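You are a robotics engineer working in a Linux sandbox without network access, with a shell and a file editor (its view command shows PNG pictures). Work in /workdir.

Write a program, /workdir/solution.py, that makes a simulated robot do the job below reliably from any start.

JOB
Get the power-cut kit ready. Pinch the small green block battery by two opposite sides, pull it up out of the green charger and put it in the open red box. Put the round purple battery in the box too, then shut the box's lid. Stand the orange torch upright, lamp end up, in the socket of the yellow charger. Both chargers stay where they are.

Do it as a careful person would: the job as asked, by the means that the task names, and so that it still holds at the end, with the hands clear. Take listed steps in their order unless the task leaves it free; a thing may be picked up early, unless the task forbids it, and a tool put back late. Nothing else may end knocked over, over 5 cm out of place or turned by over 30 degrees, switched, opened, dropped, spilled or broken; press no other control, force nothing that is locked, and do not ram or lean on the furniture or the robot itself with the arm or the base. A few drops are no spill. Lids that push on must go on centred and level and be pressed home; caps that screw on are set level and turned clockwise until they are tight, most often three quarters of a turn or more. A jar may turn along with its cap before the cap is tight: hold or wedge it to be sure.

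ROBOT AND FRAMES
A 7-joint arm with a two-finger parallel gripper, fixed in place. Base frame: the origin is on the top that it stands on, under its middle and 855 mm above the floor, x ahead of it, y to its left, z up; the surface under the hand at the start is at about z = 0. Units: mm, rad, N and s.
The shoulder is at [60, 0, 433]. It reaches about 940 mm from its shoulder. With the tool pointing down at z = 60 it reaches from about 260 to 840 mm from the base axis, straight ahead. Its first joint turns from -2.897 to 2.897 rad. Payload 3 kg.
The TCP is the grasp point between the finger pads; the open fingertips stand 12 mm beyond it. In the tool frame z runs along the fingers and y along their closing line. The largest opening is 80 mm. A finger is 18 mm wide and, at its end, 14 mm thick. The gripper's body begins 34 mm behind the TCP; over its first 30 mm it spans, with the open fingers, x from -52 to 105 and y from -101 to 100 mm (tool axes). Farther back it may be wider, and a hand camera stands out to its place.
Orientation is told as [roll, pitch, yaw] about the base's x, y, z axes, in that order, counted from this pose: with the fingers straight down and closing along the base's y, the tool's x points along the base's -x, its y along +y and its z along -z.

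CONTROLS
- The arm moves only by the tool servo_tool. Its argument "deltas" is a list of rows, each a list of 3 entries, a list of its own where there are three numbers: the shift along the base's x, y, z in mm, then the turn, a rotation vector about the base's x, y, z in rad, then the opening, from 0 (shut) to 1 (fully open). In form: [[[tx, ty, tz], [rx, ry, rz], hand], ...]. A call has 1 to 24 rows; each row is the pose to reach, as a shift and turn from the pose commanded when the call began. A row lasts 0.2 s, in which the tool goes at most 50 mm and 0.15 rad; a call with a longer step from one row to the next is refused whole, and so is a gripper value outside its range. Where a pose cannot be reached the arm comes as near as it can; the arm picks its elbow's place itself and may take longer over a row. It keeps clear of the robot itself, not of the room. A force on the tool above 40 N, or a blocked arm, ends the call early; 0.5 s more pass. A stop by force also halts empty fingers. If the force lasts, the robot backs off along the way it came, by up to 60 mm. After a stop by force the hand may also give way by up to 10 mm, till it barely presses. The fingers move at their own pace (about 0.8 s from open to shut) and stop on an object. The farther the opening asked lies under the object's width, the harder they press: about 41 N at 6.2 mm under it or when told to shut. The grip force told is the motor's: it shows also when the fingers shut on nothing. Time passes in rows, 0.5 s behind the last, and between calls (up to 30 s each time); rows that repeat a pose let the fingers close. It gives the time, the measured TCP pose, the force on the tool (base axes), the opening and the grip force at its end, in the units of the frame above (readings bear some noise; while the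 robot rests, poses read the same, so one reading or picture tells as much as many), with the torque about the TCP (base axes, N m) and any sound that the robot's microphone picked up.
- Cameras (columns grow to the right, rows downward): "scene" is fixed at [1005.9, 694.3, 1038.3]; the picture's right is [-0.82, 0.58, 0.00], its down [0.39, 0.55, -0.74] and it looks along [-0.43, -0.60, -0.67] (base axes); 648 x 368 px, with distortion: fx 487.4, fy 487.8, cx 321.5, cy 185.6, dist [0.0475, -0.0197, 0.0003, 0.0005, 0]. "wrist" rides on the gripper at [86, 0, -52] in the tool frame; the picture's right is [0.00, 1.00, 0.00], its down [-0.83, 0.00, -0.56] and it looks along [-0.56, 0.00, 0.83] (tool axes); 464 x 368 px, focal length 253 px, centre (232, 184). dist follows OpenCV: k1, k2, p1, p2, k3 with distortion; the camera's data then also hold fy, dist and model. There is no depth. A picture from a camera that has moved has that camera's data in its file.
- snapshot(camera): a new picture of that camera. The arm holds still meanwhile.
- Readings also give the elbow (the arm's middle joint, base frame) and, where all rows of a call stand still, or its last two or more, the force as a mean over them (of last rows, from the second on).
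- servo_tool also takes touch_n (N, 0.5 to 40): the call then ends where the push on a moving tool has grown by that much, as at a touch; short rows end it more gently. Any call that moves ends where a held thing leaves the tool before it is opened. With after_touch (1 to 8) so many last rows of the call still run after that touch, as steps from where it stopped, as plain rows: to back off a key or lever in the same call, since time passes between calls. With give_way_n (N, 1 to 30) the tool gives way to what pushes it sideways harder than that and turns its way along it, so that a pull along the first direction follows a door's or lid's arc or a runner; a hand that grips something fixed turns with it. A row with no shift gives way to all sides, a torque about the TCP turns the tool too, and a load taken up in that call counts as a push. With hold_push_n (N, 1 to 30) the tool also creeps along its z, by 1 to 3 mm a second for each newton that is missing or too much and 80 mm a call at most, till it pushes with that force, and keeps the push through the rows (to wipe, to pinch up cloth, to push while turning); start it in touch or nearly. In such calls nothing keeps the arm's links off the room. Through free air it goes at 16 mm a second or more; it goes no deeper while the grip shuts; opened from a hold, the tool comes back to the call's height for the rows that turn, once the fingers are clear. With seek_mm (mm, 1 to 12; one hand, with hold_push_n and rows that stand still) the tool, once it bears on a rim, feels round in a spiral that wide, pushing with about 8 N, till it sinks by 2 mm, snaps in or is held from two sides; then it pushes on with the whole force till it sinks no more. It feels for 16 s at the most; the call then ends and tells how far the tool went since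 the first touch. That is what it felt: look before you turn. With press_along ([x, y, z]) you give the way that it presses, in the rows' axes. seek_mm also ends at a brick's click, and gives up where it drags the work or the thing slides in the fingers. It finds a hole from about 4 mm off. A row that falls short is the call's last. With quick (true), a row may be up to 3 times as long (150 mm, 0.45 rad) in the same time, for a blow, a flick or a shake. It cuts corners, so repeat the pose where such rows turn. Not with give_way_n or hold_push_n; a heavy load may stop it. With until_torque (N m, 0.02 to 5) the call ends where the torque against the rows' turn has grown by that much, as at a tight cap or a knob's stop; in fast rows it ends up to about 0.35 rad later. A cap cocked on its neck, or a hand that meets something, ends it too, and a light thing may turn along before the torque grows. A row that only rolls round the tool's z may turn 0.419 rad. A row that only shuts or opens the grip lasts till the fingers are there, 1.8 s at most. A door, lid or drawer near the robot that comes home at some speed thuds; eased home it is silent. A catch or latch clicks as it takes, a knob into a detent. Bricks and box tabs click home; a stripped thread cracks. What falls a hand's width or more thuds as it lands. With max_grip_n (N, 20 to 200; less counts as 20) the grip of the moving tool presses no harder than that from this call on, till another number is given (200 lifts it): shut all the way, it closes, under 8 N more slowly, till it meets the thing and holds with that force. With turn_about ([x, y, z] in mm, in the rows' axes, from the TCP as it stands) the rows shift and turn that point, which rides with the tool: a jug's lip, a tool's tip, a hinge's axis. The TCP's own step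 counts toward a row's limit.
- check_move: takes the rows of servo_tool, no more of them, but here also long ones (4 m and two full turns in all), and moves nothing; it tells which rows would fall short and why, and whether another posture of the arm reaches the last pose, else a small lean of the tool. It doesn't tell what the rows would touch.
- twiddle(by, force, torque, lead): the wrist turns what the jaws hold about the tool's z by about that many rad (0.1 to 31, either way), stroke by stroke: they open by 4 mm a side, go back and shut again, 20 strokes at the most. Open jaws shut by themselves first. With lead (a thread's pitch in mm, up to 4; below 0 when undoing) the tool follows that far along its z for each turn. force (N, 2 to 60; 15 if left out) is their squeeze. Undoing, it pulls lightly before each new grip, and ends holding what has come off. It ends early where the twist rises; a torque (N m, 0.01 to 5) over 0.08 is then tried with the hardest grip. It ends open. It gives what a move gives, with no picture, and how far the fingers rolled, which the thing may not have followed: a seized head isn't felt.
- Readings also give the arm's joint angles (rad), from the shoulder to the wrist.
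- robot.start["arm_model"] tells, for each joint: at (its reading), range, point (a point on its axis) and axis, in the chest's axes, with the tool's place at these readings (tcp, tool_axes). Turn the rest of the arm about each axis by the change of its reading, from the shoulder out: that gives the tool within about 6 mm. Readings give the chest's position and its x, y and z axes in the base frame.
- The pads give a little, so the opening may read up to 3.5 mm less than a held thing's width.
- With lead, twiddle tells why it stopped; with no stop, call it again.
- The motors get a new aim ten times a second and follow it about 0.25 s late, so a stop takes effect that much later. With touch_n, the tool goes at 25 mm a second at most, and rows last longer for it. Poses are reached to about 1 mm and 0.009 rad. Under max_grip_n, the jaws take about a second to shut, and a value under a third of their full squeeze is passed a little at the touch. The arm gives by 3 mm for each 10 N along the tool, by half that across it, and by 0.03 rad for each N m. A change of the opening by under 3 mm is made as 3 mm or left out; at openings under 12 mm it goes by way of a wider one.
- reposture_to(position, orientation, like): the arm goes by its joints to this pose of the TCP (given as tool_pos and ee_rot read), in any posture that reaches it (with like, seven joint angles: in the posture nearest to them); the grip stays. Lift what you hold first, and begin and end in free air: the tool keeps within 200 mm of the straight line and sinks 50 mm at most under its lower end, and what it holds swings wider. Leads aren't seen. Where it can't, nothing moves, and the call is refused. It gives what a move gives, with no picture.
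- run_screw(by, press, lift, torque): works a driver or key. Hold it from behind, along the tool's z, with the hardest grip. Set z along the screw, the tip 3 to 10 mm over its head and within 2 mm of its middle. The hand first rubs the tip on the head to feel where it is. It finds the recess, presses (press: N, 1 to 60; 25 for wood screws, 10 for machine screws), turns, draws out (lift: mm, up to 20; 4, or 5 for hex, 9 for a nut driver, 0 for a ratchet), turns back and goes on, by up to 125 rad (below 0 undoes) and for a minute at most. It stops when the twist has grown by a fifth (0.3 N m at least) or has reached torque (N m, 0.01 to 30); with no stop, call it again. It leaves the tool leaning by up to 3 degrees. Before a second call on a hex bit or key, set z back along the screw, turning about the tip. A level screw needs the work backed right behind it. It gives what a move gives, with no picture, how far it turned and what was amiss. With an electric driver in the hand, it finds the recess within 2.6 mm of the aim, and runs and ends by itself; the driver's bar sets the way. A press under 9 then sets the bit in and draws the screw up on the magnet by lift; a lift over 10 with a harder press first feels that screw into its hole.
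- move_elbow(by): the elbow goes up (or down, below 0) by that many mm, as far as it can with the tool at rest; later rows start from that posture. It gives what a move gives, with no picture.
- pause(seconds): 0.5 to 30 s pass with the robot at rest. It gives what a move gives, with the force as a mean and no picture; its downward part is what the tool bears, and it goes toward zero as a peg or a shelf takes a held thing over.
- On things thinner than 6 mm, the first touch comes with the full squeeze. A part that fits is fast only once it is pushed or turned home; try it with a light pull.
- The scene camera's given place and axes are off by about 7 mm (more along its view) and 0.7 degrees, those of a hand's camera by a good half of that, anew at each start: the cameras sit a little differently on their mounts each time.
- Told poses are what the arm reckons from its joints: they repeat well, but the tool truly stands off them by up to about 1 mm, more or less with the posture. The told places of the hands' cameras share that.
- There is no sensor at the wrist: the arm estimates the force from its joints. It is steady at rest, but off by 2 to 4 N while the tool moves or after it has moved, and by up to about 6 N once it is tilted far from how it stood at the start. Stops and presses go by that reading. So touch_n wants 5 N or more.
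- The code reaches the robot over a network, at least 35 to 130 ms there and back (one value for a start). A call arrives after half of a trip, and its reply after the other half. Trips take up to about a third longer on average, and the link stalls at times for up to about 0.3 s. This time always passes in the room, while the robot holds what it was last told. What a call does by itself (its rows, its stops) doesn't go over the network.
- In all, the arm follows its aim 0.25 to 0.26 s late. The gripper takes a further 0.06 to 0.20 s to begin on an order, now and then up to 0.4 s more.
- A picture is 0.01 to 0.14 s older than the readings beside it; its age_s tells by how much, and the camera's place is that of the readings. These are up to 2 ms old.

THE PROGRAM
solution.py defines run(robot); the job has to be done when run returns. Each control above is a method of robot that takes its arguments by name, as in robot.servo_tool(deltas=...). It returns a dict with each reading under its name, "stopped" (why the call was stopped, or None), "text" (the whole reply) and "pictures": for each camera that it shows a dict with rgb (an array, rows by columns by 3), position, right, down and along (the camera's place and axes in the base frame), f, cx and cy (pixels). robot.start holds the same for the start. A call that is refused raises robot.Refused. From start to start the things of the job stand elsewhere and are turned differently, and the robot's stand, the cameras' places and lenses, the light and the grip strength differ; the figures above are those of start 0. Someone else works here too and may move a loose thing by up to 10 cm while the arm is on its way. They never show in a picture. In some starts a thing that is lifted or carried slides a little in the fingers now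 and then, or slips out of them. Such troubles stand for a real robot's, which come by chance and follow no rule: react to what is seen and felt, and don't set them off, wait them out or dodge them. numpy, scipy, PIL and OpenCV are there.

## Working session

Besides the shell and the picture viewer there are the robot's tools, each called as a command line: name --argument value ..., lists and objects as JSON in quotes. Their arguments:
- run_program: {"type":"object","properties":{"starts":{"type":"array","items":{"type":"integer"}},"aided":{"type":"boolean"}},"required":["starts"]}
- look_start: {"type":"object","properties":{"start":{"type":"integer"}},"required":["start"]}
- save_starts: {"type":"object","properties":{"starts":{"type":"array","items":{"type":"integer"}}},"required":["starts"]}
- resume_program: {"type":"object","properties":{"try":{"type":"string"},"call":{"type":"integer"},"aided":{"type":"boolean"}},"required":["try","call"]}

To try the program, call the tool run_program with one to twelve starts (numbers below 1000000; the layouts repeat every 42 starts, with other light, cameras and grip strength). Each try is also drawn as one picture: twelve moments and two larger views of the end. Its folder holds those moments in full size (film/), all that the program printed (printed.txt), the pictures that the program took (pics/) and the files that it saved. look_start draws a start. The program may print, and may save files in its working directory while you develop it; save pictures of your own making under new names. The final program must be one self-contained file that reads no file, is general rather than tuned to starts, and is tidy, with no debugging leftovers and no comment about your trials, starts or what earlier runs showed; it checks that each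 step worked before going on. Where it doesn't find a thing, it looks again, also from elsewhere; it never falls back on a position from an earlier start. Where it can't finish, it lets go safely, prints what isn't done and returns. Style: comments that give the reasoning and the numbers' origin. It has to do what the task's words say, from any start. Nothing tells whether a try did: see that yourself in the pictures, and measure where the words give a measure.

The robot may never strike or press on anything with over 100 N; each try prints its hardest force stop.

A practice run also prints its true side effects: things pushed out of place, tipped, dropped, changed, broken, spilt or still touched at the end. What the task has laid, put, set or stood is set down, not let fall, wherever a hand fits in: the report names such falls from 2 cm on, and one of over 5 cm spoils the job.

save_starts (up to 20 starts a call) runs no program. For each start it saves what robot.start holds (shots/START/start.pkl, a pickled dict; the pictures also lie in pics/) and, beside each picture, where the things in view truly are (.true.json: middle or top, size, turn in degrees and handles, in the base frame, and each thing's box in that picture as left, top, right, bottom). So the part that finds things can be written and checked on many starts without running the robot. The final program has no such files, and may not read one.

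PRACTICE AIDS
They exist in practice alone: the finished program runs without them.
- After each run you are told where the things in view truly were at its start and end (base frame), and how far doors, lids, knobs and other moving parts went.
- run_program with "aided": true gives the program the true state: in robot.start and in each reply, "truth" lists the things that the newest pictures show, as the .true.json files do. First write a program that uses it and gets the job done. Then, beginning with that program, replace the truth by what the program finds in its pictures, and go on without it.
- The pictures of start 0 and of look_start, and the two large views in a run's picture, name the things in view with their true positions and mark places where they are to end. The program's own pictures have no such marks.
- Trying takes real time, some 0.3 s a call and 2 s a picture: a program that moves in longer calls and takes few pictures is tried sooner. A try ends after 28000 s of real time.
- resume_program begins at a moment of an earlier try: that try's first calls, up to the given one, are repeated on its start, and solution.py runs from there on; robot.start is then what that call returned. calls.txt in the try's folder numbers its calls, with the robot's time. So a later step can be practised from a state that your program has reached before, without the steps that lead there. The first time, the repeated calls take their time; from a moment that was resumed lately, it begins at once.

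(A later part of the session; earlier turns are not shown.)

```bash
cd /workdir && cat src/p5_job.py
```

```text
# --------------------------------------------------------------------------------------- job

BOX_SHIFT = 40.0  # how far the box may be drawn aside; 50 would count as out of place


def grip_way(thing, grip, yaw, pitch, along):
    """The poses before a thing, at it, and with it lifted. The fingers go deep,
    but their tips (12 past the TCP, 18 wide) stay 3 over what it rests in, and the palm (34 behind
    the TCP) stays 5 off its top."""
    ground = SOCKET_RIM if thing.floor == SOCKET_FLOOR else thing.floor
    top, cos, sin = thing.floor + grip.top, np.cos(pitch), abs(np.sin(pitch))
    jut = (grip.reach - along * np.sign(pitch)) * sin
    z = max(top - grip.depth, ground + 12 * cos + 9 * sin + 3, top - (29 - jut) / cos)
    at = pose_at([*thing.at(along * heading(yaw))[:2], z], 0, pitch, thing.yaw + yaw)
    standoff = (top - z) * cos + jut + 28
    lift = 50 if thing.floor else 30  # clear of the box or charger, or just of the table
    return [shifted(at, -standoff * tool_axes(at)[:, 2]), at, shifted(at, lift * UP)]


def lid_way(box, along, yaw, pitch):
    """Poses in which the shut fingers' tips come in behind the lid, `along` from its middle, and
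    follow its arc, 118 from the hinge. Along any other line the lid would drag the light box."""
    extent = 9 * abs(np.sin(yaw)) + 14 * abs(np.cos(yaw))  # of the fingers, toward the lid
    tips = np.array([box.at(HINGE + turn(0, -angle) @ [along, -118, LID_TOP] + [0, extent, 0])
                     for angle in np.radians([111, 100, 88, 76, 64, 52, 40, 28, 16])])
    first = pose_at(tips[0], 0, pitch, box.yaw + yaw)
    fingers = tool_axes(first)[:, 2]
    return [shifted(first, -60 * fingers)] + [shifted(first, tip - tips[0] - 12 * fingers)
                                              for tip in tips]


def drag_way(box, side, yaw):
    """Poses in which the open fingers dip into the box, 21 short of the wall that lies toward
    `side` (a unit vector in the box's frame), and draw the box along by that wall."""
    wall = np.abs(side) @ [101, 65, 0] - 9  # where the fingers' middle is as they touch it
    return [pose_at(box.at(out * side + z * UP), 0, 0, box.yaw + yaw)
            for out, z in ((wall - 12, 75), (wall - 12, 34), (wall + BOX_SHIFT, 34))]


class Job:
    def __init__(self, robot):
        self.robot, self.arm, self.world = robot, Arm(robot), World(robot)
        self.box_drawn, self.regrips, self.daring = np.zeros(3), 0, 0.0
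        self.fallen = {}  # the heights that things have slipped from and not been set down since
        self.observe(robot.start)

    # Looking and getting about

    def observe(self, reply=None):
        """Looks with both cameras, also at the load. Returns what the hand's camera shows."""
        world, arm, load = self.world, self.arm, self.arm.load
        for camera in ("scene", "wrist"):
            view = world.take(camera, reply)
            view.hide(arm.outline(whole=camera == "scene"))
            if load:
                if load.play and camera == "wrist":
                    load.measure(view, arm.pose)
                view.hide(load.thing(arm.pose).parts() + load.thing(arm.pose).covers())
            seen = world.update(view, load and load.name)
        return seen

    def planner(self, ways, costs, opening=None, **allowed):
        opening = self.arm.width if opening is None else opening
        return Planner(self.arm, self.world.solids(), ways, costs, opening,
                       daring=self.daring, **allowed)

    def travel(self, *planners):
        """Goes to where the planners' best way begins. Returns the planner's and the way's index.
        Empty fingers are first set to the planner's opening."""
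        arm = self.arm
        plans = [(plan, k) for k, plan in enumerate(map(Planner.plan, planners)) if plan]
        if not plans:
            raise NoWay(planners)
        (_, chosen, route), k = min(plans, key=lambda entry: entry[0][0])
        if not arm.load and abs(planners[k].opening - arm.width) > 2:
            arm.set_fingers(planners[k].opening)
        for step in route:
            (arm.swivel if len(step) == 7 else arm.go)(step)
        return k, chosen

    def look_at(self, point, distance, yaws=ALL_ROUND[::2], name=None, slant=0.0):
        """Looks at a point from about that far, at that slant from above as far as the room
        allows. Returns what the hand's camera shows there."""
        blocking = [solid for solid in self.world.solids(**{name: None} if name else {})
                    if solid.name != "table"]
        ways, costs = [], []
        for yaw, pitch, far, aside in itertools.product(yaws, (-0.1, 0.25, CAMERA_TILT, 0.9),
                                                        (1, 1.25), (0, -0.3, 0.3)):
            axes = tool_axes(np.array([0, 0, 0, 0, pitch, yaw]))
            sight = axes @ [-np.sin(CAMERA_TILT), aside, np.cos(CAMERA_TILT)]
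            sight *= far * distance / np.linalg.norm(sight)
            ways.append([pose_at(point - sight - axes @ CAMERA, 0, pitch, yaw)])
            ray = point - np.outer(np.linspace(0.2, 1, 17), sight)
            hidden = any(gaps(solid, ray, 10).min() < 0 for solid in blocking)
            costs.append(3 * hidden + far + 3 * abs(np.cos(slant) + sight[2] / (far * distance)))
        try:
            self.travel(self.planner(ways, costs))
        except NoWay:
            return {}
        return self.observe()

    def locate(self, name, afresh=False):
        """Looks at a thing where it is thought to be, again from another side, and failing that
        all over the table."""
        world, arm = self.world, self.arm
        sought = "green" if name == "block" and "green" in world.watched else name
        spots = [(0, 100), (220, 100), (220, 280), (0, 280), (-200, 200), (-180, 0), (100, -90)]
        for number, spot in enumerate([None, None] + spots):
            if spot:
                self.look_at(world.room.at([*spot, 0]), 330)
            thing = world.things.get(sought)
            if thing and not (spot and thing.doubt == LOST):
                distance = {"box": 330, "torch": 270}.get(name, 230) + 0.7 * thing.doubt
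                yaws = arm.pose[5] + ALL_ROUND[4:21:2] if number or afresh else ALL_ROUND[::2]
                # From straight above, what stands on end shows nothing but its end.
                slant = 0.6 * (number % 2 if thing.stance.turns else 1)
                middle = np.vstack(thing.parts() + thing.covers()).mean(0)
                if sought in self.look_at(middle, distance, yaws, sought, slant):
                    return world.things[name]
                if number:
                    world.things[sought] = thing.lost()
        if sought == "block":  # nowhere else, so it has stayed in its charger or dropped back in
            world.set_slot(True)
            return self.locate(name)
        raise Setback(f"the {name} is nowhere to be seen")

    def survey(self):
        """Finds the room, and calibrates both cameras on the chargers."""
        world, arm = self.world, self.arm
        # Without a charger the room is unknown, but the air above the box is free.
        for yaw in (0, 0.7, -0.7, 1.4, -1.4):
            if world.room:
                break
            box = world.things.get("box")
            spot = box.place if box else 420 * heading(np.arctan2(arm.pose[1], arm.pose[0]))
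            arm.go(pose_at([*spot[:2], 340], 0, 0.2 * bool(yaw), yaw))
            self.observe()
        if not world.room:
            raise Setback("neither charger is to be seen")
        for side, name in ((0, "green"), (-PI / 2, "green"), (-PI / 2, "yellow"), (0, "yellow"),
                           (PI / 2, "yellow"), (PI / 2, "green")):
            self.look_at(world.room.at([CHARGER_SPACING * (name == "yellow"), 15, 20]), 240,
                         world.room.yaw + side + np.array([0, -0.3, 0.3]), name)
        for name in CHARGERS:
            if all(sighting[1] != name for sighting in world.sightings):
                self.locate(name)
        world.surveyed = True
        world.set_slot(True)

    def take_stock(self, needed):
        """Before each attempt at a step: frees the hand unless it holds what the step needs, and
        looks for whatever has been lost sight of."""
        world, arm = self.world, self.arm
        if arm.dropped:
            load, arm.dropped = arm.dropped, None
            foot = load.foot(arm.pose)
            self.fallen[load.name] = load.thing(arm.pose).origin[2]
            world.things[load.name] = Thing(load.stance, *foot[:2], 0).lost()
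            if load.name == "block" and world.floor_at("block", foot[:2]) == SOCKET_FLOOR:
                world.set_slot(True)
            self.observe()

        def missing():
            return [name for name in world.watched if not (arm.load and arm.load.name == name)
                    and (name not in world.things or world.things[name].doubt > 14)]

        if arm.load and (arm.load.name != needed or any(
                world.things[name].doubt == LOST for name in missing())):
            self.set_aside()
        for name in world.watched:
            if not arm.load and name in missing():
                self.locate(name)

    # Taking and putting

    def pick(self, name):
        """Pinches a thing and lifts it."""
        world, arm = self.world, self.arm
        planned, planners, options = world.things[name], [], []
        for grip in planned.stance.grips:
            options.append(list(itertools.product([grip], grip.yaws, grip.pitches, grip.alongs)))
            planners.append(self.planner(
                [grip_way(planned, *option) for option in options[-1]],
                [grip.cost + 0.4 * grip.pitches.index(pitch) + 2 * (along != grip.alongs[0])
                 for _, _, pitch, along in options[-1]],
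                grip.opening, target=name, touching=("table", "green")))
        k, chosen = self.travel(*planners)
        # A last look from close by, since the thing may have been moved meanwhile.
        self.observe()
        thing, grip = world.things[name], planned.stance.grips[k]
        if thing.doubt > 8:
            self.locate(name)
        if (thing.doubt > 8 or thing.stance is not planned.stance
                or np.linalg.norm(thing.place - planned.place) > 8
                or abs(wrap(thing.yaw - planned.yaw)) > 0.15):
            raise Setback(f"the {name} lies elsewhere than planned")
        above, at, lifted = grip_way(thing, *options[k][chosen])
        above[5] = at[5] = lifted[5] = arm.pose[5] + wrap(at[5] - arm.pose[5])
        arm.go(above)
        if arm.feel(at, 9) and arm.pose[2] > at[2] + 4:
            arm.go(above)
            self.locate(name)
            raise Setback(f"the fingers met something on the way down to the {name}")
        arm.set_fingers(0)
        if "green" in world.watched and name == "block":
            world.set_slot(False)
        # The pads give, so the opening may read up to 3.5 mm less than the width.
        if not -5 < arm.width - grip.width < 3:
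            arm.set_fingers(grip.opening)
            arm.go(above)
            world.things[name] = thing.lost()
            raise Setback(f"the fingers did not close on the {name}")
        del world.things[name]
        arm.load, rise, at = Load(name, thing, arm.pose, arm.width), lifted[2] - at[2], arm.pose
        if thing.stance is TORCH_DOWN and grip.width > 40:
            arm.load.stance, arm.load.up = TORCH_UP, arm.load.axes[:, 2]
        arm.go(shifted(at, rise * UP), 10)
        self.observe()
        # What has slid hangs by its very top and swings easily, so it is put back and taken anew.
        if arm.load.sunk > 7 and self.regrips < 5:
            self.regrips += 1
            self.lower(at, rise)
            arm.set_fingers(grip.opening)
            world.things[name] = thing
            if name == "block" and thing.floor == SOCKET_FLOOR:
                world.set_slot(True)
            arm.go(shifted(arm.pose, rise * UP), 14)
            raise Setback(f"the {name} has slid in the fingers")

    def hold_over(self, spots, costs, height, yaws, touching=("table",)):
        """Takes the load over the best of the spots, to that height even if it sinks on the way.
        Looks how it sits in the fingers by then, and returns the pose at which it would rest."""
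        arm, load = self.arm, self.arm.load
        # A battery settles by itself if it is set down askew by up to 0.25 rad.
        level = load.resting_pose(spots[0], 0)[4]
        leans = {0.0, 0.0 if load.name == "torch" else float(np.clip(0.25 - level, -0.25, 0.25))}
        options = list(itertools.product(spots, yaws, leans))
        rests = [load.resting_pose(*option) for option in options]
        _, chosen = self.travel(self.planner(
            [[shifted(rest, (height + load.sag()) * UP), rest] for rest in rests],
            np.repeat(costs, len(yaws) * len(leans)) + [5 * abs(lean) for _, _, lean in options],
            arm.width + load.slack, touching=touching))
        self.observe()
        rest = load.resting_pose(*options[chosen])
        rest[5] = arm.pose[5] + wrap(rest[5] - arm.pose[5])
        return rest

    def lower(self, rest, slack):
        """Lowers the load toward the pose `rest` until it bears on something. Tells whether that
        is within `slack` above that pose. An early touch is felt for again, as it may be noise."""
        arm = self.arm
        arm.go(np.concatenate([rest[:2], arm.pose[2:3], rest[3:]]))
        while True:
            before = arm.pose[2]
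            if not arm.feel(shifted(rest, -10 * UP)) or arm.pose[2] < rest[2] + 2:
                return True
            if before - arm.pose[2] < 2:
                return arm.pose[2] < rest[2] + slack

    def release(self, floor, rise):
        """Opens the fingers round the resting load and draws them straight up."""
        arm, load = self.arm, self.arm.load
        across = load.thing(arm.pose).axes @ load.stance.axes[0]
        yaw = np.arctan2(across[1], across[0]) if load.stance.turns else 0.0
        place = load.thing(arm.pose).origin - placed(load.stance.shift, 0, 0, yaw)
        self.world.things[load.name] = Thing(load.stance, *place[:2], yaw, floor, 4)
        self.fallen.pop(load.name, None)
        arm.set_fingers(arm.width + load.slack)
        arm.go(shifted(arm.pose, rise * UP), 14)

    def set_aside(self, no_way=None):
        """Sets the load down on a roomy spot nearby, well within the table's edges. If it has been
        in the way, the spot is one where it no longer is."""
        world, arm, load = self.world, self.arm, self.arm.load
        spots = world.room.at([(x, y, 0) for x in range(-150, 281, 43) for y in range(-20, 301, 40)])
        room = np.min([gaps(solid, spots + 20 * UP, 0) for solid in world.solids()
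                       if solid.name != "table"], 0)
        costs = (np.linalg.norm(spots - load.foot(arm.pose), axis=1) / 150
                 + 4 * np.maximum(1 - room / 130, 0)
                 + np.maximum(np.linalg.norm(spots, axis=1) - 720, 0) / 50)
        best = [k for k in np.argsort(costs) if room[k] > 35 and not world.in_box(spots[k])]
        if no_way:
            for k in best:
                aside = Thing(load.stance, *spots[k, :2], 0, doubt=6)
                costs[k] += min(no_way.strain_among(world.solids(torch=aside)), 20)
        best = sorted(best, key=lambda k: costs[k])[:12]
        rest = self.hold_over(spots[best], costs[best], 18, ALL_ROUND[::2])
        if not self.lower(rest, 24):
            arm.go(shifted(arm.pose, 30 * UP))
            raise Setback(f"the {load.name} met something above the table")
        self.release(0.0, 65)
        self.observe()

    def draw_box(self, side):
        """Draws the box along the table toward one of its sides."""
        world, arm, box = self.world, self.arm, self.world.things["box"]
        ways = [drag_way(box, side, np.arctan2(side[1], side[0]) + yaw) for yaw in ALONG]
        way = ways[self.travel(self.planner(ways, [0, 0], 50, touching=("box",)))[1]]
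        self.check_box(box)
        if not arm.feel(way[1], 9):
            self.box_drawn += turn(2, box.yaw) @ side * BOX_SHIFT
            arm.feel(way[2], 14)
            arm.go(shifted(arm.pose, turn(2, box.yaw) @ side * -8), 8)
        arm.go(shifted(arm.pose, (way[0][2] - arm.pose[2]) * UP), 14)
        world.things["box"] = Thing(box.stance, *box.at(BOX_SHIFT * side)[:2], box.yaw, doubt=15)
        self.locate("box")

    def make_room(self, no_way):
        """Takes the torch out of the way or, failing that, draws the box a little aside. A load
        is put down first, and so gets a new grip as well."""
        world, arm, box = self.world, self.arm, self.world.things["box"]
        target = no_way.planners[0].target
        torch_blocks = (target != "torch" and "torch" in world.things
                        and np.isfinite(no_way.strain_among(world.solids(torch=None))))
        if arm.load:
            torch_blocks = torch_blocks and np.isinf(no_way.strain_among(world.solids()))
            self.set_aside()
        if torch_blocks:
            self.pick("torch")
            return self.set_aside(no_way)
        if target and box.stance is not BOX_DOWN and not world.in_box(no_way.planners[0].ways[0, 1]):
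            sides = [heading(k * PI / 2) for k in range(4)]
            costs = [self.cost_of_drawing(box, side, no_way) for side in sides]
            if np.isfinite(min(costs)):
                return self.draw_box(sides[np.argmin(costs)])
        self.daring = min(self.daring + 4, 8)
        self.locate(target if target in STANCES else "box", afresh=True)

    def cost_of_drawing(self, box, side, no_way):
        """The strain that is left with the box drawn to a side, if it may go there."""
        world, drawn = self.world, Thing(box.stance, *box.at(BOX_SHIFT * side)[:2], box.yaw)
        body, lid = drawn.parts()
        if (np.linalg.norm(self.box_drawn + drawn.place - box.place) > BOX_SHIFT + 1
                or not world.on_table(body, 20) or any(
                    gaps(solid, np.vstack([body, lid]), 0).min() < 0
                    for solid in world.solids(box=None) if solid.name not in ("table", "block"))):
            return np.inf
        if no_way.planners[0].target == "lid":
            return (self.lid_planner(drawn).plan() or [np.inf])[0]
        return min(no_way.strain_among(world.solids(box=drawn)),
                   no_way.strain_among(world.solids(box=drawn, torch=None)) + 5)

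    def lid_planner(self, box):
        """The hand tips the lid straight from above or, too near the base for that, at a corner."""
        options = list(itertools.product((0, -36, 36, -72, 72), ALL_ROUND[::2], [0.0]))
        options += [(72 * np.cos(yaw), yaw, pitch) for yaw in ALONG for pitch in (0.3, 0.6, 0.9, 1.2)]
        return Planner(self.arm, self.world.solids(box=box),
                       [lid_way(box, *option) for option in options],
                       [abs(along) / 72 + pitch for along, _, pitch in options], 0, target="lid")

    def check_box(self, planned):
        box = self.world.things["box"]
        if (box.doubt > 14 or np.linalg.norm(box.place - planned.place)
                + 100 * abs(wrap(box.yaw - planned.yaw)) > 12):
            raise Setback("the box stands elsewhere than planned")

    def needs_setting_down(self, name):
        """What has fallen into its place from a height is set down anew, if the hand gets at it."""
        return self.fallen.get(name, 0) > self.world.things[name].origin[2] + 44 and self.daring < 8

    # The steps

    def stow(self, name):
        """Puts a battery into the box."""
        world, arm = self.world, self.arm
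        if not arm.load:
            if world.in_box(world.things[name].place) and not self.needs_setting_down(name):
                return
            self.pick(name)
        box = world.things["box"]
        if box.stance is BOX_DOWN:
            self.locate("box")
            raise Setback("the box is not open")
        spots = np.array(list(itertools.product((-66, -33, 0, 33, 66), (-36, -12, 15), [BOX_FLOOR])))
        # The block goes toward an end, to leave the hand room for the round battery.
        costs = -np.abs(spots[:, 0]) / 40 * (name == "block")
        rest = self.hold_over(box.at(spots), costs, 47, box.yaw + ALL_ROUND[::2])  # 8 over the rim
        self.check_box(box)
        # Unseen, the battery may hang up to 25 mm lower in the fingers; the rim is 38 higher.
        if not self.lower(rest, 28):
            arm.go(shifted(rest, 72 * UP))
            world.things["box"] = box.lost()
            raise Setback(f"the {name} met something above the box's floor")
        self.release(BOX_FLOOR, 72)
        if not world.in_box(self.locate(name).place):
            raise Setback(f"the {name} is not in the box")

    def shut_lid(self):
        """Tips the lid over, and presses it home."""
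        world, arm = self.world, self.arm
        box = self.locate("box")
        if box.stance is not BOX_DOWN:
            planner = self.lid_planner(box)
            way = planner.ways[self.travel(planner)[1]]
            self.observe()
            self.check_box(box)
            if arm.feel(way[1], 9):
                arm.go(way[0])
                raise Setback("the fingers met something behind the lid")
            arm.send(np.concatenate([np.linspace(a, b, 4)[1:] for a, b in zip(way[1:], way[2:])]))
            arm.go(shifted(arm.pose, 50 * UP))
            world.things["box"] = Thing(BOX_DOWN, box.x, box.y, box.yaw, doubt=10)
            world.watched = ["box", "yellow", "torch"]
            box = self.locate("box")
            if box.stance is not BOX_DOWN:
                raise Setback("the lid has not come down")
        for name in ("block", "cell"):
            world.things.pop(name, None)
        # It rests on its catch, 5 mm high at the place where it is pressed, until it clicks home.
        shut = box.at(HINGE + [0, -120, LID_TOP + 12])
        ways = [[pose_at(shut + z * UP, 0, 0, yaw) for z in (30, 0)] for yaw in ALL_ROUND[::2]]
        above, home = ways[self.travel(self.planner(ways, np.zeros(len(ways)), 0, target="lid"))[1]]
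        for force in (8, 16, 28, 38):
            touched = arm.go(shifted(home, -(3 + 0.3 * force) * UP), 2, touch_n=force)
            done = "click" in str(arm.reply.get("heard")) or (
                touched and abs(arm.pose[2] - home[2]) < 2)
            if done or not touched:
                break
        arm.go(above)
        if not done:
            raise Setback("the lid has not clicked shut")

    def charge_torch(self):
        """Stands the torch in the yellow charger's socket."""
        world, arm = self.world, self.arm
        if not arm.load:
            if self.torch_is_home() and not self.needs_setting_down("torch"):
                return
            self.locate("yellow")
            lay = world.things["torch"].stance is TORCH_DOWN
            self.pick("torch")
            if lay:
                self.set_aside()
                raise Setback("the torch lay on its side and has to be taken anew")
        if arm.load.stance is not TORCH_UP:
            self.set_aside()
            raise Setback("the torch is not held upright")
        charger = world.things["yellow"]
        rest = self.hold_over([charger.at(SOCKET_FLOOR * UP)], [0], 36, ALL_ROUND,
                              ("table", "yellow"))
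        now = world.things["yellow"]
        if now.doubt > 14 or np.linalg.norm(now.place - charger.place) > 8:
            raise Setback("the yellow charger stands elsewhere than planned")
        rest = shifted(rest, now.place - charger.place)
        # The socket leaves 2.5 mm to each side, and the foot's bevel guides it in from 2 more.
        for aside in [np.zeros(3)] + [4 * heading(angle) for angle in ALL_ROUND[::4]]:
            if self.lower(shifted(rest, aside), 12):
                break
            arm.go(shifted(arm.pose, 10 * UP), 6)
        else:
            self.set_aside()
            raise Setback("the torch does not go into the socket")
        self.release(SOCKET_FLOOR, 65)
        if not self.torch_is_home():
            raise Setback("the torch does not stand in the socket")

    def torch_is_home(self):
        """Whether it stands in the socket; where it seems to, a look has to confirm it."""
        def seated(torch):
            return torch.stance is TORCH_UP and torch.floor == SOCKET_FLOOR

        return seated(self.world.things["torch"]) and seated(self.locate("torch"))

    def withdraw(self):
        """Takes the hand well clear, with a last look at the box."""
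        if self.locate("box").stance is not BOX_DOWN:
            raise Setback("the lid is not down")

    # Going through them

    def see_through(self, aim, step, needs=None):
        """Attempts a step until it has worked, and tells whether it has."""
        no_way, self.daring = None, 0.0
        for _ in range(20):
            try:
                if self.world.surveyed:
                    self.take_stock(needs)
                if no_way:
                    blocked, no_way = no_way, None
                    self.make_room(blocked)
                    self.take_stock(needs)
                step()
                return True
            except Setback as setback:
                print(f"{aim}: {setback}")
                no_way = setback if isinstance(setback, NoWay) else None
        return False

    def let_go(self):
        """Sets a load down, on a free spot or else right below, and lifts the hand clear."""
        arm = self.arm
        for put_down in (self.set_aside, self.set_down_here):
            try:
                if arm.load:
                    put_down()
            except Setback as setback:
                print(f"letting go: {setback}")

    def set_down_here(self):
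        arm = self.arm
        self.lower(shifted(arm.pose, -arm.load.foot(arm.pose)[2] * UP), 0)
        self.release(0.0, 65)


def run(robot):
    job = Job(robot)
    steps = [("finding the chargers", job.survey),
             ("the block battery in the box", lambda: job.stow("block"), "block"),
             ("the round battery in the box", lambda: job.stow("cell"), "cell"),
             ("the lid shut", job.shut_lid),
             ("the torch in its charger", job.charge_torch, "torch"),
             ("the hand clear", job.withdraw)]
    for number, step in enumerate(steps):
        if not job.see_through(*step):
            job.let_go()
            print("Not done:", ", ".join(aim for aim, *_ in steps[number:]))
            return
    print("Done.")
```

```bash
cd /workdir && cat src/p0_head.py src/p1_shapes.py src/p4_world.py
```

```text
"""Get the power-cut kit ready: both batteries into the box, lid shut, torch into its charger.

Each thing is found by fitting its known shape to its coloured outline in the pictures. Every move
is first traced with a model of the arm against the things and the room, since the arm does not
keep clear of them by itself. Each step looks, acts and checks, and begins anew if the check fails.

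Lengths are in mm, angles in rad. A tool pose is (x, y, z, roll, pitch, yaw) as the robot reads it,
with the yaw unwrapped, so that a straight line between two poses respects the last joint's range.
"""
import itertools

import cv2
import numpy as np
from scipy.ndimage import map_coordinates
from scipy.spatial.transform import Rotation

PI = np.pi
UP = np.array([0.0, 0.0, 1.0])


def turn(axis, angle):
    """Rotation matrix about axis 0, 1 or 2; an array of angles gives an array of matrices."""
    cos, sin = np.cos(angle), np.sin(angle)
    i, j = (axis + 1) % 3, (axis + 2) % 3
    matrix = np.zeros(np.shape(angle) + (3, 3))
    matrix[..., axis, axis] = 1
    matrix[..., i, i] = matrix[..., j, j] = cos
    matrix[..., j, i], matrix[..., i, j] = sin, -sin
    return matrix


def heading(angle):
    return np.array([np.cos(angle), np.sin(angle), 0.0])


def wrap(angle):
    return (angle + PI) % (2 * PI) - PI


def placed(points, x, y, yaw, z=0.0):
    return np.asarray(points, float) @ turn(2, yaw).T + [x, y, z]


def local(points, x, y, yaw):
    return (np.asarray(points, float) - [x, y, 0]) @ turn(2, yaw)


# ------------------------------------------------------------------------------------ shapes
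# Sizes are measured on the things in close-up pictures, and by touch.

BOX_FLOOR = 4.5            # top of the box's floor
HINGE = np.array([0.0, 71.0, 45.0])  # in the box's frame: x along the hinge, y toward it
LID_TOP = 30.0             # the lid's outer face above the hinge; shut, it lies at z = 75
SOCKET_FLOOR = 13.0        # of both chargers
SOCKET_RIM = 34.0
CHARGER_SPACING = 240.0    # from the green charger's slot to the yellow one's socket
FULL_OPENING = 80.0
LOST = 100.0               # the doubt of a thing that has been moved or has fallen


def lathe(*profile):
    """Corner points of a body of revolution about z, from (radius, z) pairs."""
    angles = np.arange(24) * PI / 12
    return np.vstack([np.c_[r * np.cos(angles), r * np.sin(angles), np.full(24, z)]
                      for r, z in profile])


def slab(half_x, y0, y1, corner, *levels):
    """Corner points of a block with round corners, from (z, inset) pairs."""
    centres = [(half_x - corner, y1 - corner), (corner - half_x, y1 - corner),
               (corner - half_x, y0 + corner), (half_x - corner, y0 + corner)]
    return np.array([np.array([x, y, z]) + (corner - inset) * heading((k + step / 4) * PI / 2)
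                     for k, (x, y) in enumerate(centres)
                     for z, inset in levels for step in range(5)])


class Solid:
    """An obstacle: the box from `low` to `high`, its x-y section grown by `radius`."""

    def __init__(self, name, low, high, radius=0.0, margin=6.0):
        self.name, self.radius, self.margin = name, radius, margin
        self.centre, self.half = np.add(high, low) / 2, np.subtract(high, low) / 2
        self.axes = np.eye(3)

    def moved(self, axes, shift, doubt=0.0):
        """The solid turned and shifted, and grown by a doubt of its place on the table."""
        half = self.half + doubt * np.linalg.norm((axes @ self.axes)[:2], axis=0)
        solid = Solid(self.name, -half, half, self.radius, self.margin)
        solid.centre, solid.axes = axes @ self.centre + shift, axes @ self.axes
        return solid


class Shape:
    """A thing in its own frame: convex parts of its colour, solids to keep clear of, parts of the
    colour `trim` that may cover the former, and balls (z, radius) that enclose it when carried."""

    def __init__(self, colour, parts, solids, trim=None, covers=(), balls=()):
        self.colour, self.parts, self.solids = colour, parts, solids
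        self.trim, self.covers, self.balls = trim, covers, balls


class Stance:
    """A way for a shape to rest: tipped by `axes` and shifted by `shift`. `turns` is how many yaws
    are tried to find it, 0 where yaw makes no difference. `grips` lists how it can be pinched."""

    def __init__(self, name, shape, turns, axes=np.eye(3), shift=(0, 0, 0), grips=()):
        self.name, self.shape, self.turns, self.grips = name, shape, turns, grips
        self.axes, self.shift = axes, np.array(shift, float)


class Grip:
    """A pinch across `width`. The hand may be turned by any of `yaws` from the thing's yaw, lean by
    any of `pitches`, and be set off by any of `alongs` across the closing line, all best first. The
    thing's top is at `top`, and stands out by `reach` toward the side that the hand leans to."""

    def __init__(self, width, top, reach, yaws, pitches=(0.3, 0.5, 0, -0.3, 0.7, -0.45, 0.85),
                 alongs=(0, -6, 6), cost=0.0, depth=None):
        self.width, self.top, self.reach, self.cost = width, top, reach, cost
        self.depth = depth or top / 2  # how far under the top the pads' middle may go
        self.yaws, self.pitches, self.alongs = yaws, pitches, alongs
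        # 9 mm to spare at each side; the torch is easily tipped and gets all there is.
        self.opening = min(width + (18 if width < 50 else 28), FULL_OPENING)


class Thing:
    """A thing as last seen: its stance and place, the level it rests on and the place's doubt."""

    def __init__(self, stance, x, y, yaw, floor=0.0, doubt=2.0):
        self.stance, self.shape = stance, stance.shape
        self.x, self.y, self.yaw, self.floor, self.doubt = x, y, yaw, floor, doubt
        self.place = np.array([x, y, floor])
        self.axes = turn(2, yaw) @ stance.axes
        self.origin = placed(stance.shift, x, y, yaw, floor)

    def at(self, point):
        """A point of the thing's level frame, in the base frame."""
        return placed(point, self.x, self.y, self.yaw, self.floor)

    def lost(self):
        return Thing(self.stance, self.x, self.y, self.yaw, self.floor, LOST)

    def parts(self):
        return [part @ self.axes.T + self.origin for part in self.shape.parts]

    def covers(self):
        return [part @ self.axes.T + self.origin for part in self.shape.covers]

    def solids(self):
        return [solid.moved(self.axes, self.origin, self.doubt) for solid in self.shape.solids]


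def box_shape(lid_angle):
    """The lunch box, 210 x 138 x 43, with its lid open by that angle. Both halves are hollow."""
    def walls(name, y, z0, z1, margin):
        return [Solid(name, (x0, y + y0, z0), (x1, y + y1, z1), margin=margin)
                for x0, x1, y0, y1 in ((-105, 105, -71, -65), (-105, 105, 65, 69),
                                       (-105, -101, -69, 69), (101, 105, -69, 69))]

    swing = turn(0, -lid_angle)
    lid = slab(105, -140, -2, 25, (2, 0), (21, 1), (LID_TOP, 12)) @ swing.T + HINGE
    lid_solids = walls("lid", -71, 0, LID_TOP - 4, 5)
    lid_solids.append(Solid("lid", (-97, -132, 22), (97, -10, LID_TOP), margin=5))
    return Shape("red", [slab(105, -69, 69, 25, (0, 6), (43, 0)), lid],
                 walls("box", 0, 0, 43, 2) + [solid.moved(swing, HINGE) for solid in lid_solids])


def charger_shape(colour, half_x, half_y, extra=()):
    """A socket round the origin and, toward +y and away from the wall, a lower panel with lamps."""
    socket = slab(half_x, -half_y, half_y, 1.5, (0, 0), (SOCKET_RIM, 0))
    panel = slab(29.4, half_y + 1, half_y + 34.3, 2.5, (0, 0), (21.2, 0))
    return Shape(colour, [socket, panel, *extra],
                 [Solid(colour, part.min(0), part.max(0)) for part in (socket, panel)])


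BLOCK = Shape("green", [slab(13, -8.5, 8.5, 1.5, (-24.5, 0), (21, 0))],
              [Solid("block", (-13, -8.5, -24.5), (13, 8.5, 24.5), margin=1)],
              balls=[(-13, 18), (10, 18)])
CELL = Shape("purple", [lathe((16.4, -29.5), (16.4, 12.6))],
             [Solid("cell", (0, 0, -29.5), (0, 0, 29.5), 16, margin=2)],
             "silver", [lathe((16.4, 12.6), (16.4, 28))], [(-16, 19), (0, 18), (16, 19)])
TORCH = Shape("orange", [lathe((15, 0), (17, 2), (17, 127))],
              [Solid("torch", (0, 0, 0), (0, 0, 124), 17, margin=8),
               Solid("torch", (0, 0, 124), (0, 0, 172), 26, margin=8)],
              "black", [lathe((17, 127), (26, 151), (26, 172))],
              [(11, 19), (38, 19), (66, 19), (94, 19), (122, 22), (152, 30)])
LAMPS = {"green": [(-6.9, 33.4, 23.4), (6.9, 33.4, 23.4)],
         "yellow": [(-6.9, 41.7, 23.4), (6.9, 41.7, 23.4)]}

# The room, from the green charger's slot: x toward the yellow charger, y away from the wall.
ROOM = Stance("fixed", Shape(None, [], [
    Solid("cabinet", (-432, -190, 335), (32, -8, 620)),
    *[Solid("cabinet", (x - 11, -8, 364), (x + 11, 16, 590))  # the drawers' knobs
      for x in (-31, -144, -257, -370)],
    Solid("wall", (-900, -400, 0), (900, -190, 1200)),
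    Solid("plugs", (-105, -190, 0), (-55, -147, 150)),
    Solid("plugs", (135, -190, 0), (185, -147, 150)),
    Solid("iron", (-600, -190, 0), (-330, 20, 150))]), 0)
TABLE_LOW, TABLE_HIGH = np.array([-330, -175]), np.array([355, 380])
# What is known in the base frame: the table's top, and the robot's stand, pole and column.
STAND = [Solid("table", (-1500, -1500, -100), (1500, 1500, 0), margin=4),
         Solid("stand", (-200, -160, 0), (150, 160, 100)),
         Solid("stand", (-165, 135, 0), (-165, 135, 1500), 28),
         Solid("stand", (60, 0, 0), (60, 0, 300), 100, margin=0)]

ALL_ROUND = np.arange(24) * PI / 12
ALONG, ACROSS = (0, PI), (PI / 2, -PI / 2)  # the hand's x axis against the thing's
LAID = turn(1, PI / 2)                      # the own z axis along x
BLOCK_UP = Stance("standing", BLOCK, 4, shift=(0, 0, 24.5),
                  grips=[Grip(26, 49, 8.5, ACROSS, alongs=(0, -4, 4)),
                         Grip(17, 49, 13, ALONG, cost=0.3)])
# It is held by the upper 21 mm of its head, which are straight. With the hand about upright, the
# hand's camera sees the whole torch and the socket under it.
TORCH_UP = Stance("standing", TORCH, 0, grips=[
    Grip(52, 172, 26, ALL_ROUND, (-0.15, 0.1, -0.35, -0.55, 0.35, -0.7, -0.85, 0.7), [0], depth=20)])
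# Lying, the torch rests on its foot and its head's rim, 10 mm wider and 151 mm farther along. Taken
# by the head it can be turned upright; taken by the body it can only be laid down within reach.
TORCH_DOWN = Stance("lying", TORCH, 16, turn(1, PI / 2 - 10 / 151), (-86, 0, 16), [
    Grip(52, 52, 86, [0], (0.85, 0.65, 0.45, 0.25), [72]),
    Grip(34, 38, 25, [PI], (0, 0.3), [20], cost=20)])
GREEN_EMPTY = Stance("empty", charger_shape("green", 24.2, 19.2), 8)
GREEN_LOADED = Stance("loaded", charger_shape("green", 24.2, 19.2, [
    BLOCK.parts[0] + (24.5 + SOCKET_FLOOR) * UP]), 8)
BOX_DOWN = Stance("down", box_shape(0), 16)
STANCES = {
    "green": [GREEN_LOADED],
    "yellow": [Stance("empty", charger_shape("yellow", 28.2, 28.7), 8)],
    # The lid's weight holds it open down to about 72 degrees; below that it swings shut.
    "box": [Stance("open", box_shape(np.radians(105)), 16), BOX_DOWN,
            Stance("raised", box_shape(np.radians(85)), 16)],
    "block": [BLOCK_UP,
              Stance("flat", BLOCK, 6, LAID @ turn(2, PI / 2), (0, 0, 8.5),
                     [Grip(26, 17, 24.5, ALONG), Grip(49, 17, 13, ACROSS, cost=1)]),
              Stance("on edge", BLOCK, 6, LAID, (0, 0, 13),
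                     [Grip(17, 26, 24.5, ALONG), Grip(49, 26, 8.5, ACROSS, cost=1)])],
    "cell": [Stance("lying", CELL, 12, LAID, (0, 0, 16),
                    [Grip(32, 32, 29.5, ALONG, alongs=(0, -14, 14)),
                     Grip(59, 32, 16, ACROSS, cost=3)]),
             *[Stance("standing", CELL, 0, axes, (0, 0, 29.5), [Grip(32, 59, 16, ALL_ROUND[::2], alongs=[0])])
               for axes in (np.eye(3), turn(0, PI))]],
    "torch": [TORCH_UP, TORCH_DOWN],
}


# ------------------------------------------------------------------------------------- world

CHARGERS = ("green", "yellow")


class World:
    """What is known of the things, the room and the cameras, from all pictures so far."""

    def __init__(self, robot):
        self.robot, self.things, self.room = robot, {}, None
        self.watched = ["box", "yellow", "green", "torch", "cell"]
        self.mounts = {"wrist": np.zeros(6), "scene": np.zeros(6)}
        # Until they are calibrated: a few times the mounts' stated errors, as they tell at the table.
        self.doubts = {"wrist": 10.0, "scene": 28.0}
        self.sightings = []  # (view, charger's name, outline, lamps) in the hand's camera
        self.landmarks = {}  # a thing's pixel in the scene camera, and its place by the hand's
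        self.surveyed = False

    def solids(self, **instead):
        """All obstacles. Things that are named are put elsewhere or, with None, left out."""
        things = [*{**self.things, **instead}.values(), self.room]
        return STAND + [solid for thing in things if thing for solid in thing.solids()]

    def in_box(self, place):
        box = self.things.get("box")
        return bool(box) and (np.abs(local([*place[:2], 0], box.x, box.y, box.yaw)[:2])
                              < [105, 69]).all()

    def on_table(self, points, slack):
        places = local(points, self.room.x, self.room.y, self.room.yaw)[..., :2]
        return (places > TABLE_LOW - slack).all() and (places < TABLE_HIGH + slack).all()

    def floor_at(self, name, place):
        """The level that a thing at this place rests on."""
        socket = self.things.get({"torch": "yellow", "block": "green"}.get(name))
        if socket and np.linalg.norm(socket.place[:2] - place) < 20:
            return SOCKET_FLOOR
        return BOX_FLOOR if name != "box" and self.in_box(place) else 0.0

    def possible(self, name, thing):
        """Things lie within reach and on the table, and chargers face the room, where the box is."""
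        if not 230 < np.hypot(thing.x - LINKS[0, 0], thing.y) < 1020:
            return False
        if thing.stance is BOX_DOWN and name in self.things:  # shut, it looks alike both ways round
            if np.cos(thing.yaw - self.things[name].yaw) < 0:
                return False
        if name in CHARGERS and "box" in self.things:
            _, before, _ = local(self.things["box"].place, thing.x, thing.y, thing.yaw)
            if before < 0:
                return False
        return not self.surveyed or self.on_table(thing.place, 40)

    def set_slot(self, loaded):
        """Green on green, the block is seen as a part of its charger as long as it is in it."""
        green = self.things["green"]
        place = green.x, green.y, green.yaw
        self.things["green"] = Thing(GREEN_LOADED if loaded else GREEN_EMPTY, *place,
                                     doubt=green.doubt)
        self.watched = [name for name in self.watched if name not in ("green", "block")]
        self.watched.append("green" if loaded else "block")
        if loaded:
            self.things["block"] = Thing(BLOCK_UP, *place, SOCKET_FLOOR, min(green.doubt, 5))

    def take(self, camera, reply=None):
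        reply = reply or self.robot.snapshot(camera=camera)
        return View(reply["pictures"][camera], self.mounts[camera], self.doubts[camera])

    def search(self, view, name, known):
        without = self.things["green"].parts() if name == "block" else ()
        thing = find(view, STANCES[name], known, lambda thing: self.possible(name, thing),
                     lambda place: self.floor_at(name, place), without)
        return thing or (self.peek(view, name, known) if name in ("block", "cell") else None)

    def peek(self, view, name, known):
        """In the box's shade a battery may be black but for its top. Then it is enough that its
        colour shows to the hand's camera through the box's opening."""
        box, stance = self.things.get("box"), STANCES[name][0]
        if not box or box.stance is BOX_DOWN or box.doubt > 12 or view.mount is self.mounts["scene"]:
            return None
        patch = view.masks[stance.shape.colour] & view.paint([box.at(slab(97, -61, 61, 20, (43, 0)))])
        spot = view.on_level(np.argwhere(patch).mean(0)[::-1], 35) if patch.sum() > 25 else None
        if spot is None:
            return None
        if known and known.doubt < LOST and np.linalg.norm((spot - known.place)[:2]) < 25:
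            return known
        return Thing(stance, *spot[:2], box.yaw, BOX_FLOOR, 12)

    def update(self, view, held=None):
        """Takes in what a picture shows, and returns those things as it shows them."""
        seen = {}
        for name in self.watched:
            if name == held:
                continue
            known = self.things.get(name)
            thing = self.search(view, name, known)
            if thing is None:
                if known and self.surveyed and view.belies(known):
                    self.things[name] = known.lost()
                continue
            seen[name] = thing
            moved = known and (thing.stance is not known.stance or np.linalg.norm(
                thing.place - known.place) > thing.doubt + known.doubt)
            if moved:
                self.sightings = [old for old in self.sightings if old[1] != name]
            if not known or moved or thing.doubt < known.doubt + 1:
                self.things[name] = thing
        if view.mount is self.mounts["scene"]:
            self.calibrate_scene(view, seen)
        elif not self.surveyed:
            self.calibrate_wrist(view, seen)
        if not self.surveyed:
            self.place_room()
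        elif "green" in self.watched:
            self.set_slot(True)
        return seen

    def place_room(self):
        """The room goes with the chargers; the line between the two gives the better yaw."""
        green, yellow = (self.things.get(name) for name in CHARGERS)
        if green and yellow and abs(np.linalg.norm(yellow.place - green.place)
                                    - CHARGER_SPACING) < 20 + green.doubt + yellow.doubt:
            yaw = np.arctan2(yellow.y - green.y, yellow.x - green.x)
            self.room = Thing(ROOM, green.x, green.y, yaw, doubt=min(green.doubt, 35))
        elif green or yellow:
            best = min(filter(None, (green, yellow)), key=lambda charger: charger.doubt)
            corner = best.at([0 if best is green else -CHARGER_SPACING, 0, 0])
            self.room = Thing(ROOM, *corner[:2], best.yaw, doubt=min(best.doubt, 35) + 20)

    def calibrate_wrist(self, view, seen):
        """Fits the hand's camera's mount and the chargers' places to all clear sightings of them.
        Seen from several sides, only the true mount makes the sightings agree."""
        count = len(self.sightings)
        for name in CHARGERS:
            if name in seen and seen[name].doubt < view.doubt + 3:
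                silhouette = view.silhouette(seen[name])
                blob = max(view.blobs(name), key=lambda blob: overlap(blob, silhouette)[1])
                self.sightings.append((view, name, view.outline(blob, 50),
                                       view.lamps(name, seen[name])))
        if len(self.sightings) == count:
            return
        names = sorted({name for _, name, _, _ in self.sightings})

        def chargers(values):
            return {name: Thing(self.things[name].stance, *place)
                    for name, place in zip(names, values[6:].reshape(-1, 3))}

        def misfit(values):
            self.mounts["wrist"][:], things, off = values[:6], chargers(values), []
            for view, name, edge, lamps in self.sightings:
                off.append(0.5 * view.distance(edge, things[name].parts()))
                if lamps is not None:
                    off.append(2 * (view.project(things[name].at(LAMPS[name])) - lamps).ravel())
            return np.concatenate(off)

        places = [(self.things[name].x, self.things[name].y, self.things[name].yaw) for name in names]
        values = settle(misfit, np.append(np.zeros(6), places),
                        [1.5, 1.5, 2.5] + [0.008] * 3 + [20, 20, 0.3] * len(names), (12, 6, 3, 1.5, 1, 0.6))
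        self.mounts["wrist"][:] = values[:6]
        # The more the camera's bearings differ, the less of the mount's error is left.
        bearings = np.array([view.told_axes[:, 0] for view, _, _, _ in self.sightings])
        self.doubts["wrist"] = float(np.clip(10 - 12 * np.linalg.norm(bearings.std(0)), 1.5, 10))
        for name, thing in chargers(values).items():
            thing.doubt = self.doubts["wrist"] + 0.5
            self.things[name] = thing

    def calibrate_scene(self, view, seen):
        """Fits the scene camera's mount to the places that the hand's camera has found."""
        fresh = {name: (view.project(thing.at(20 * UP)), self.things[name].at(20 * UP))
                 for name, thing in seen.items() if name not in self.landmarks
                 and thing.doubt < view.doubt + 6 and self.things[name].doubt < 6}
        if not fresh:
            return
        self.landmarks.update(fresh)
        pixels, points = map(np.array, zip(*self.landmarks.values()))

        def misfit(values):
            view.mount[:] = values
            return (view.project(points) - pixels).ravel()

        view.mount[:] = settle(misfit, np.zeros(6), [7, 7, 12] + [0.012] * 3)
        self.doubts["scene"] = max(8.0, 22.0 - 5 * len(points))
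```

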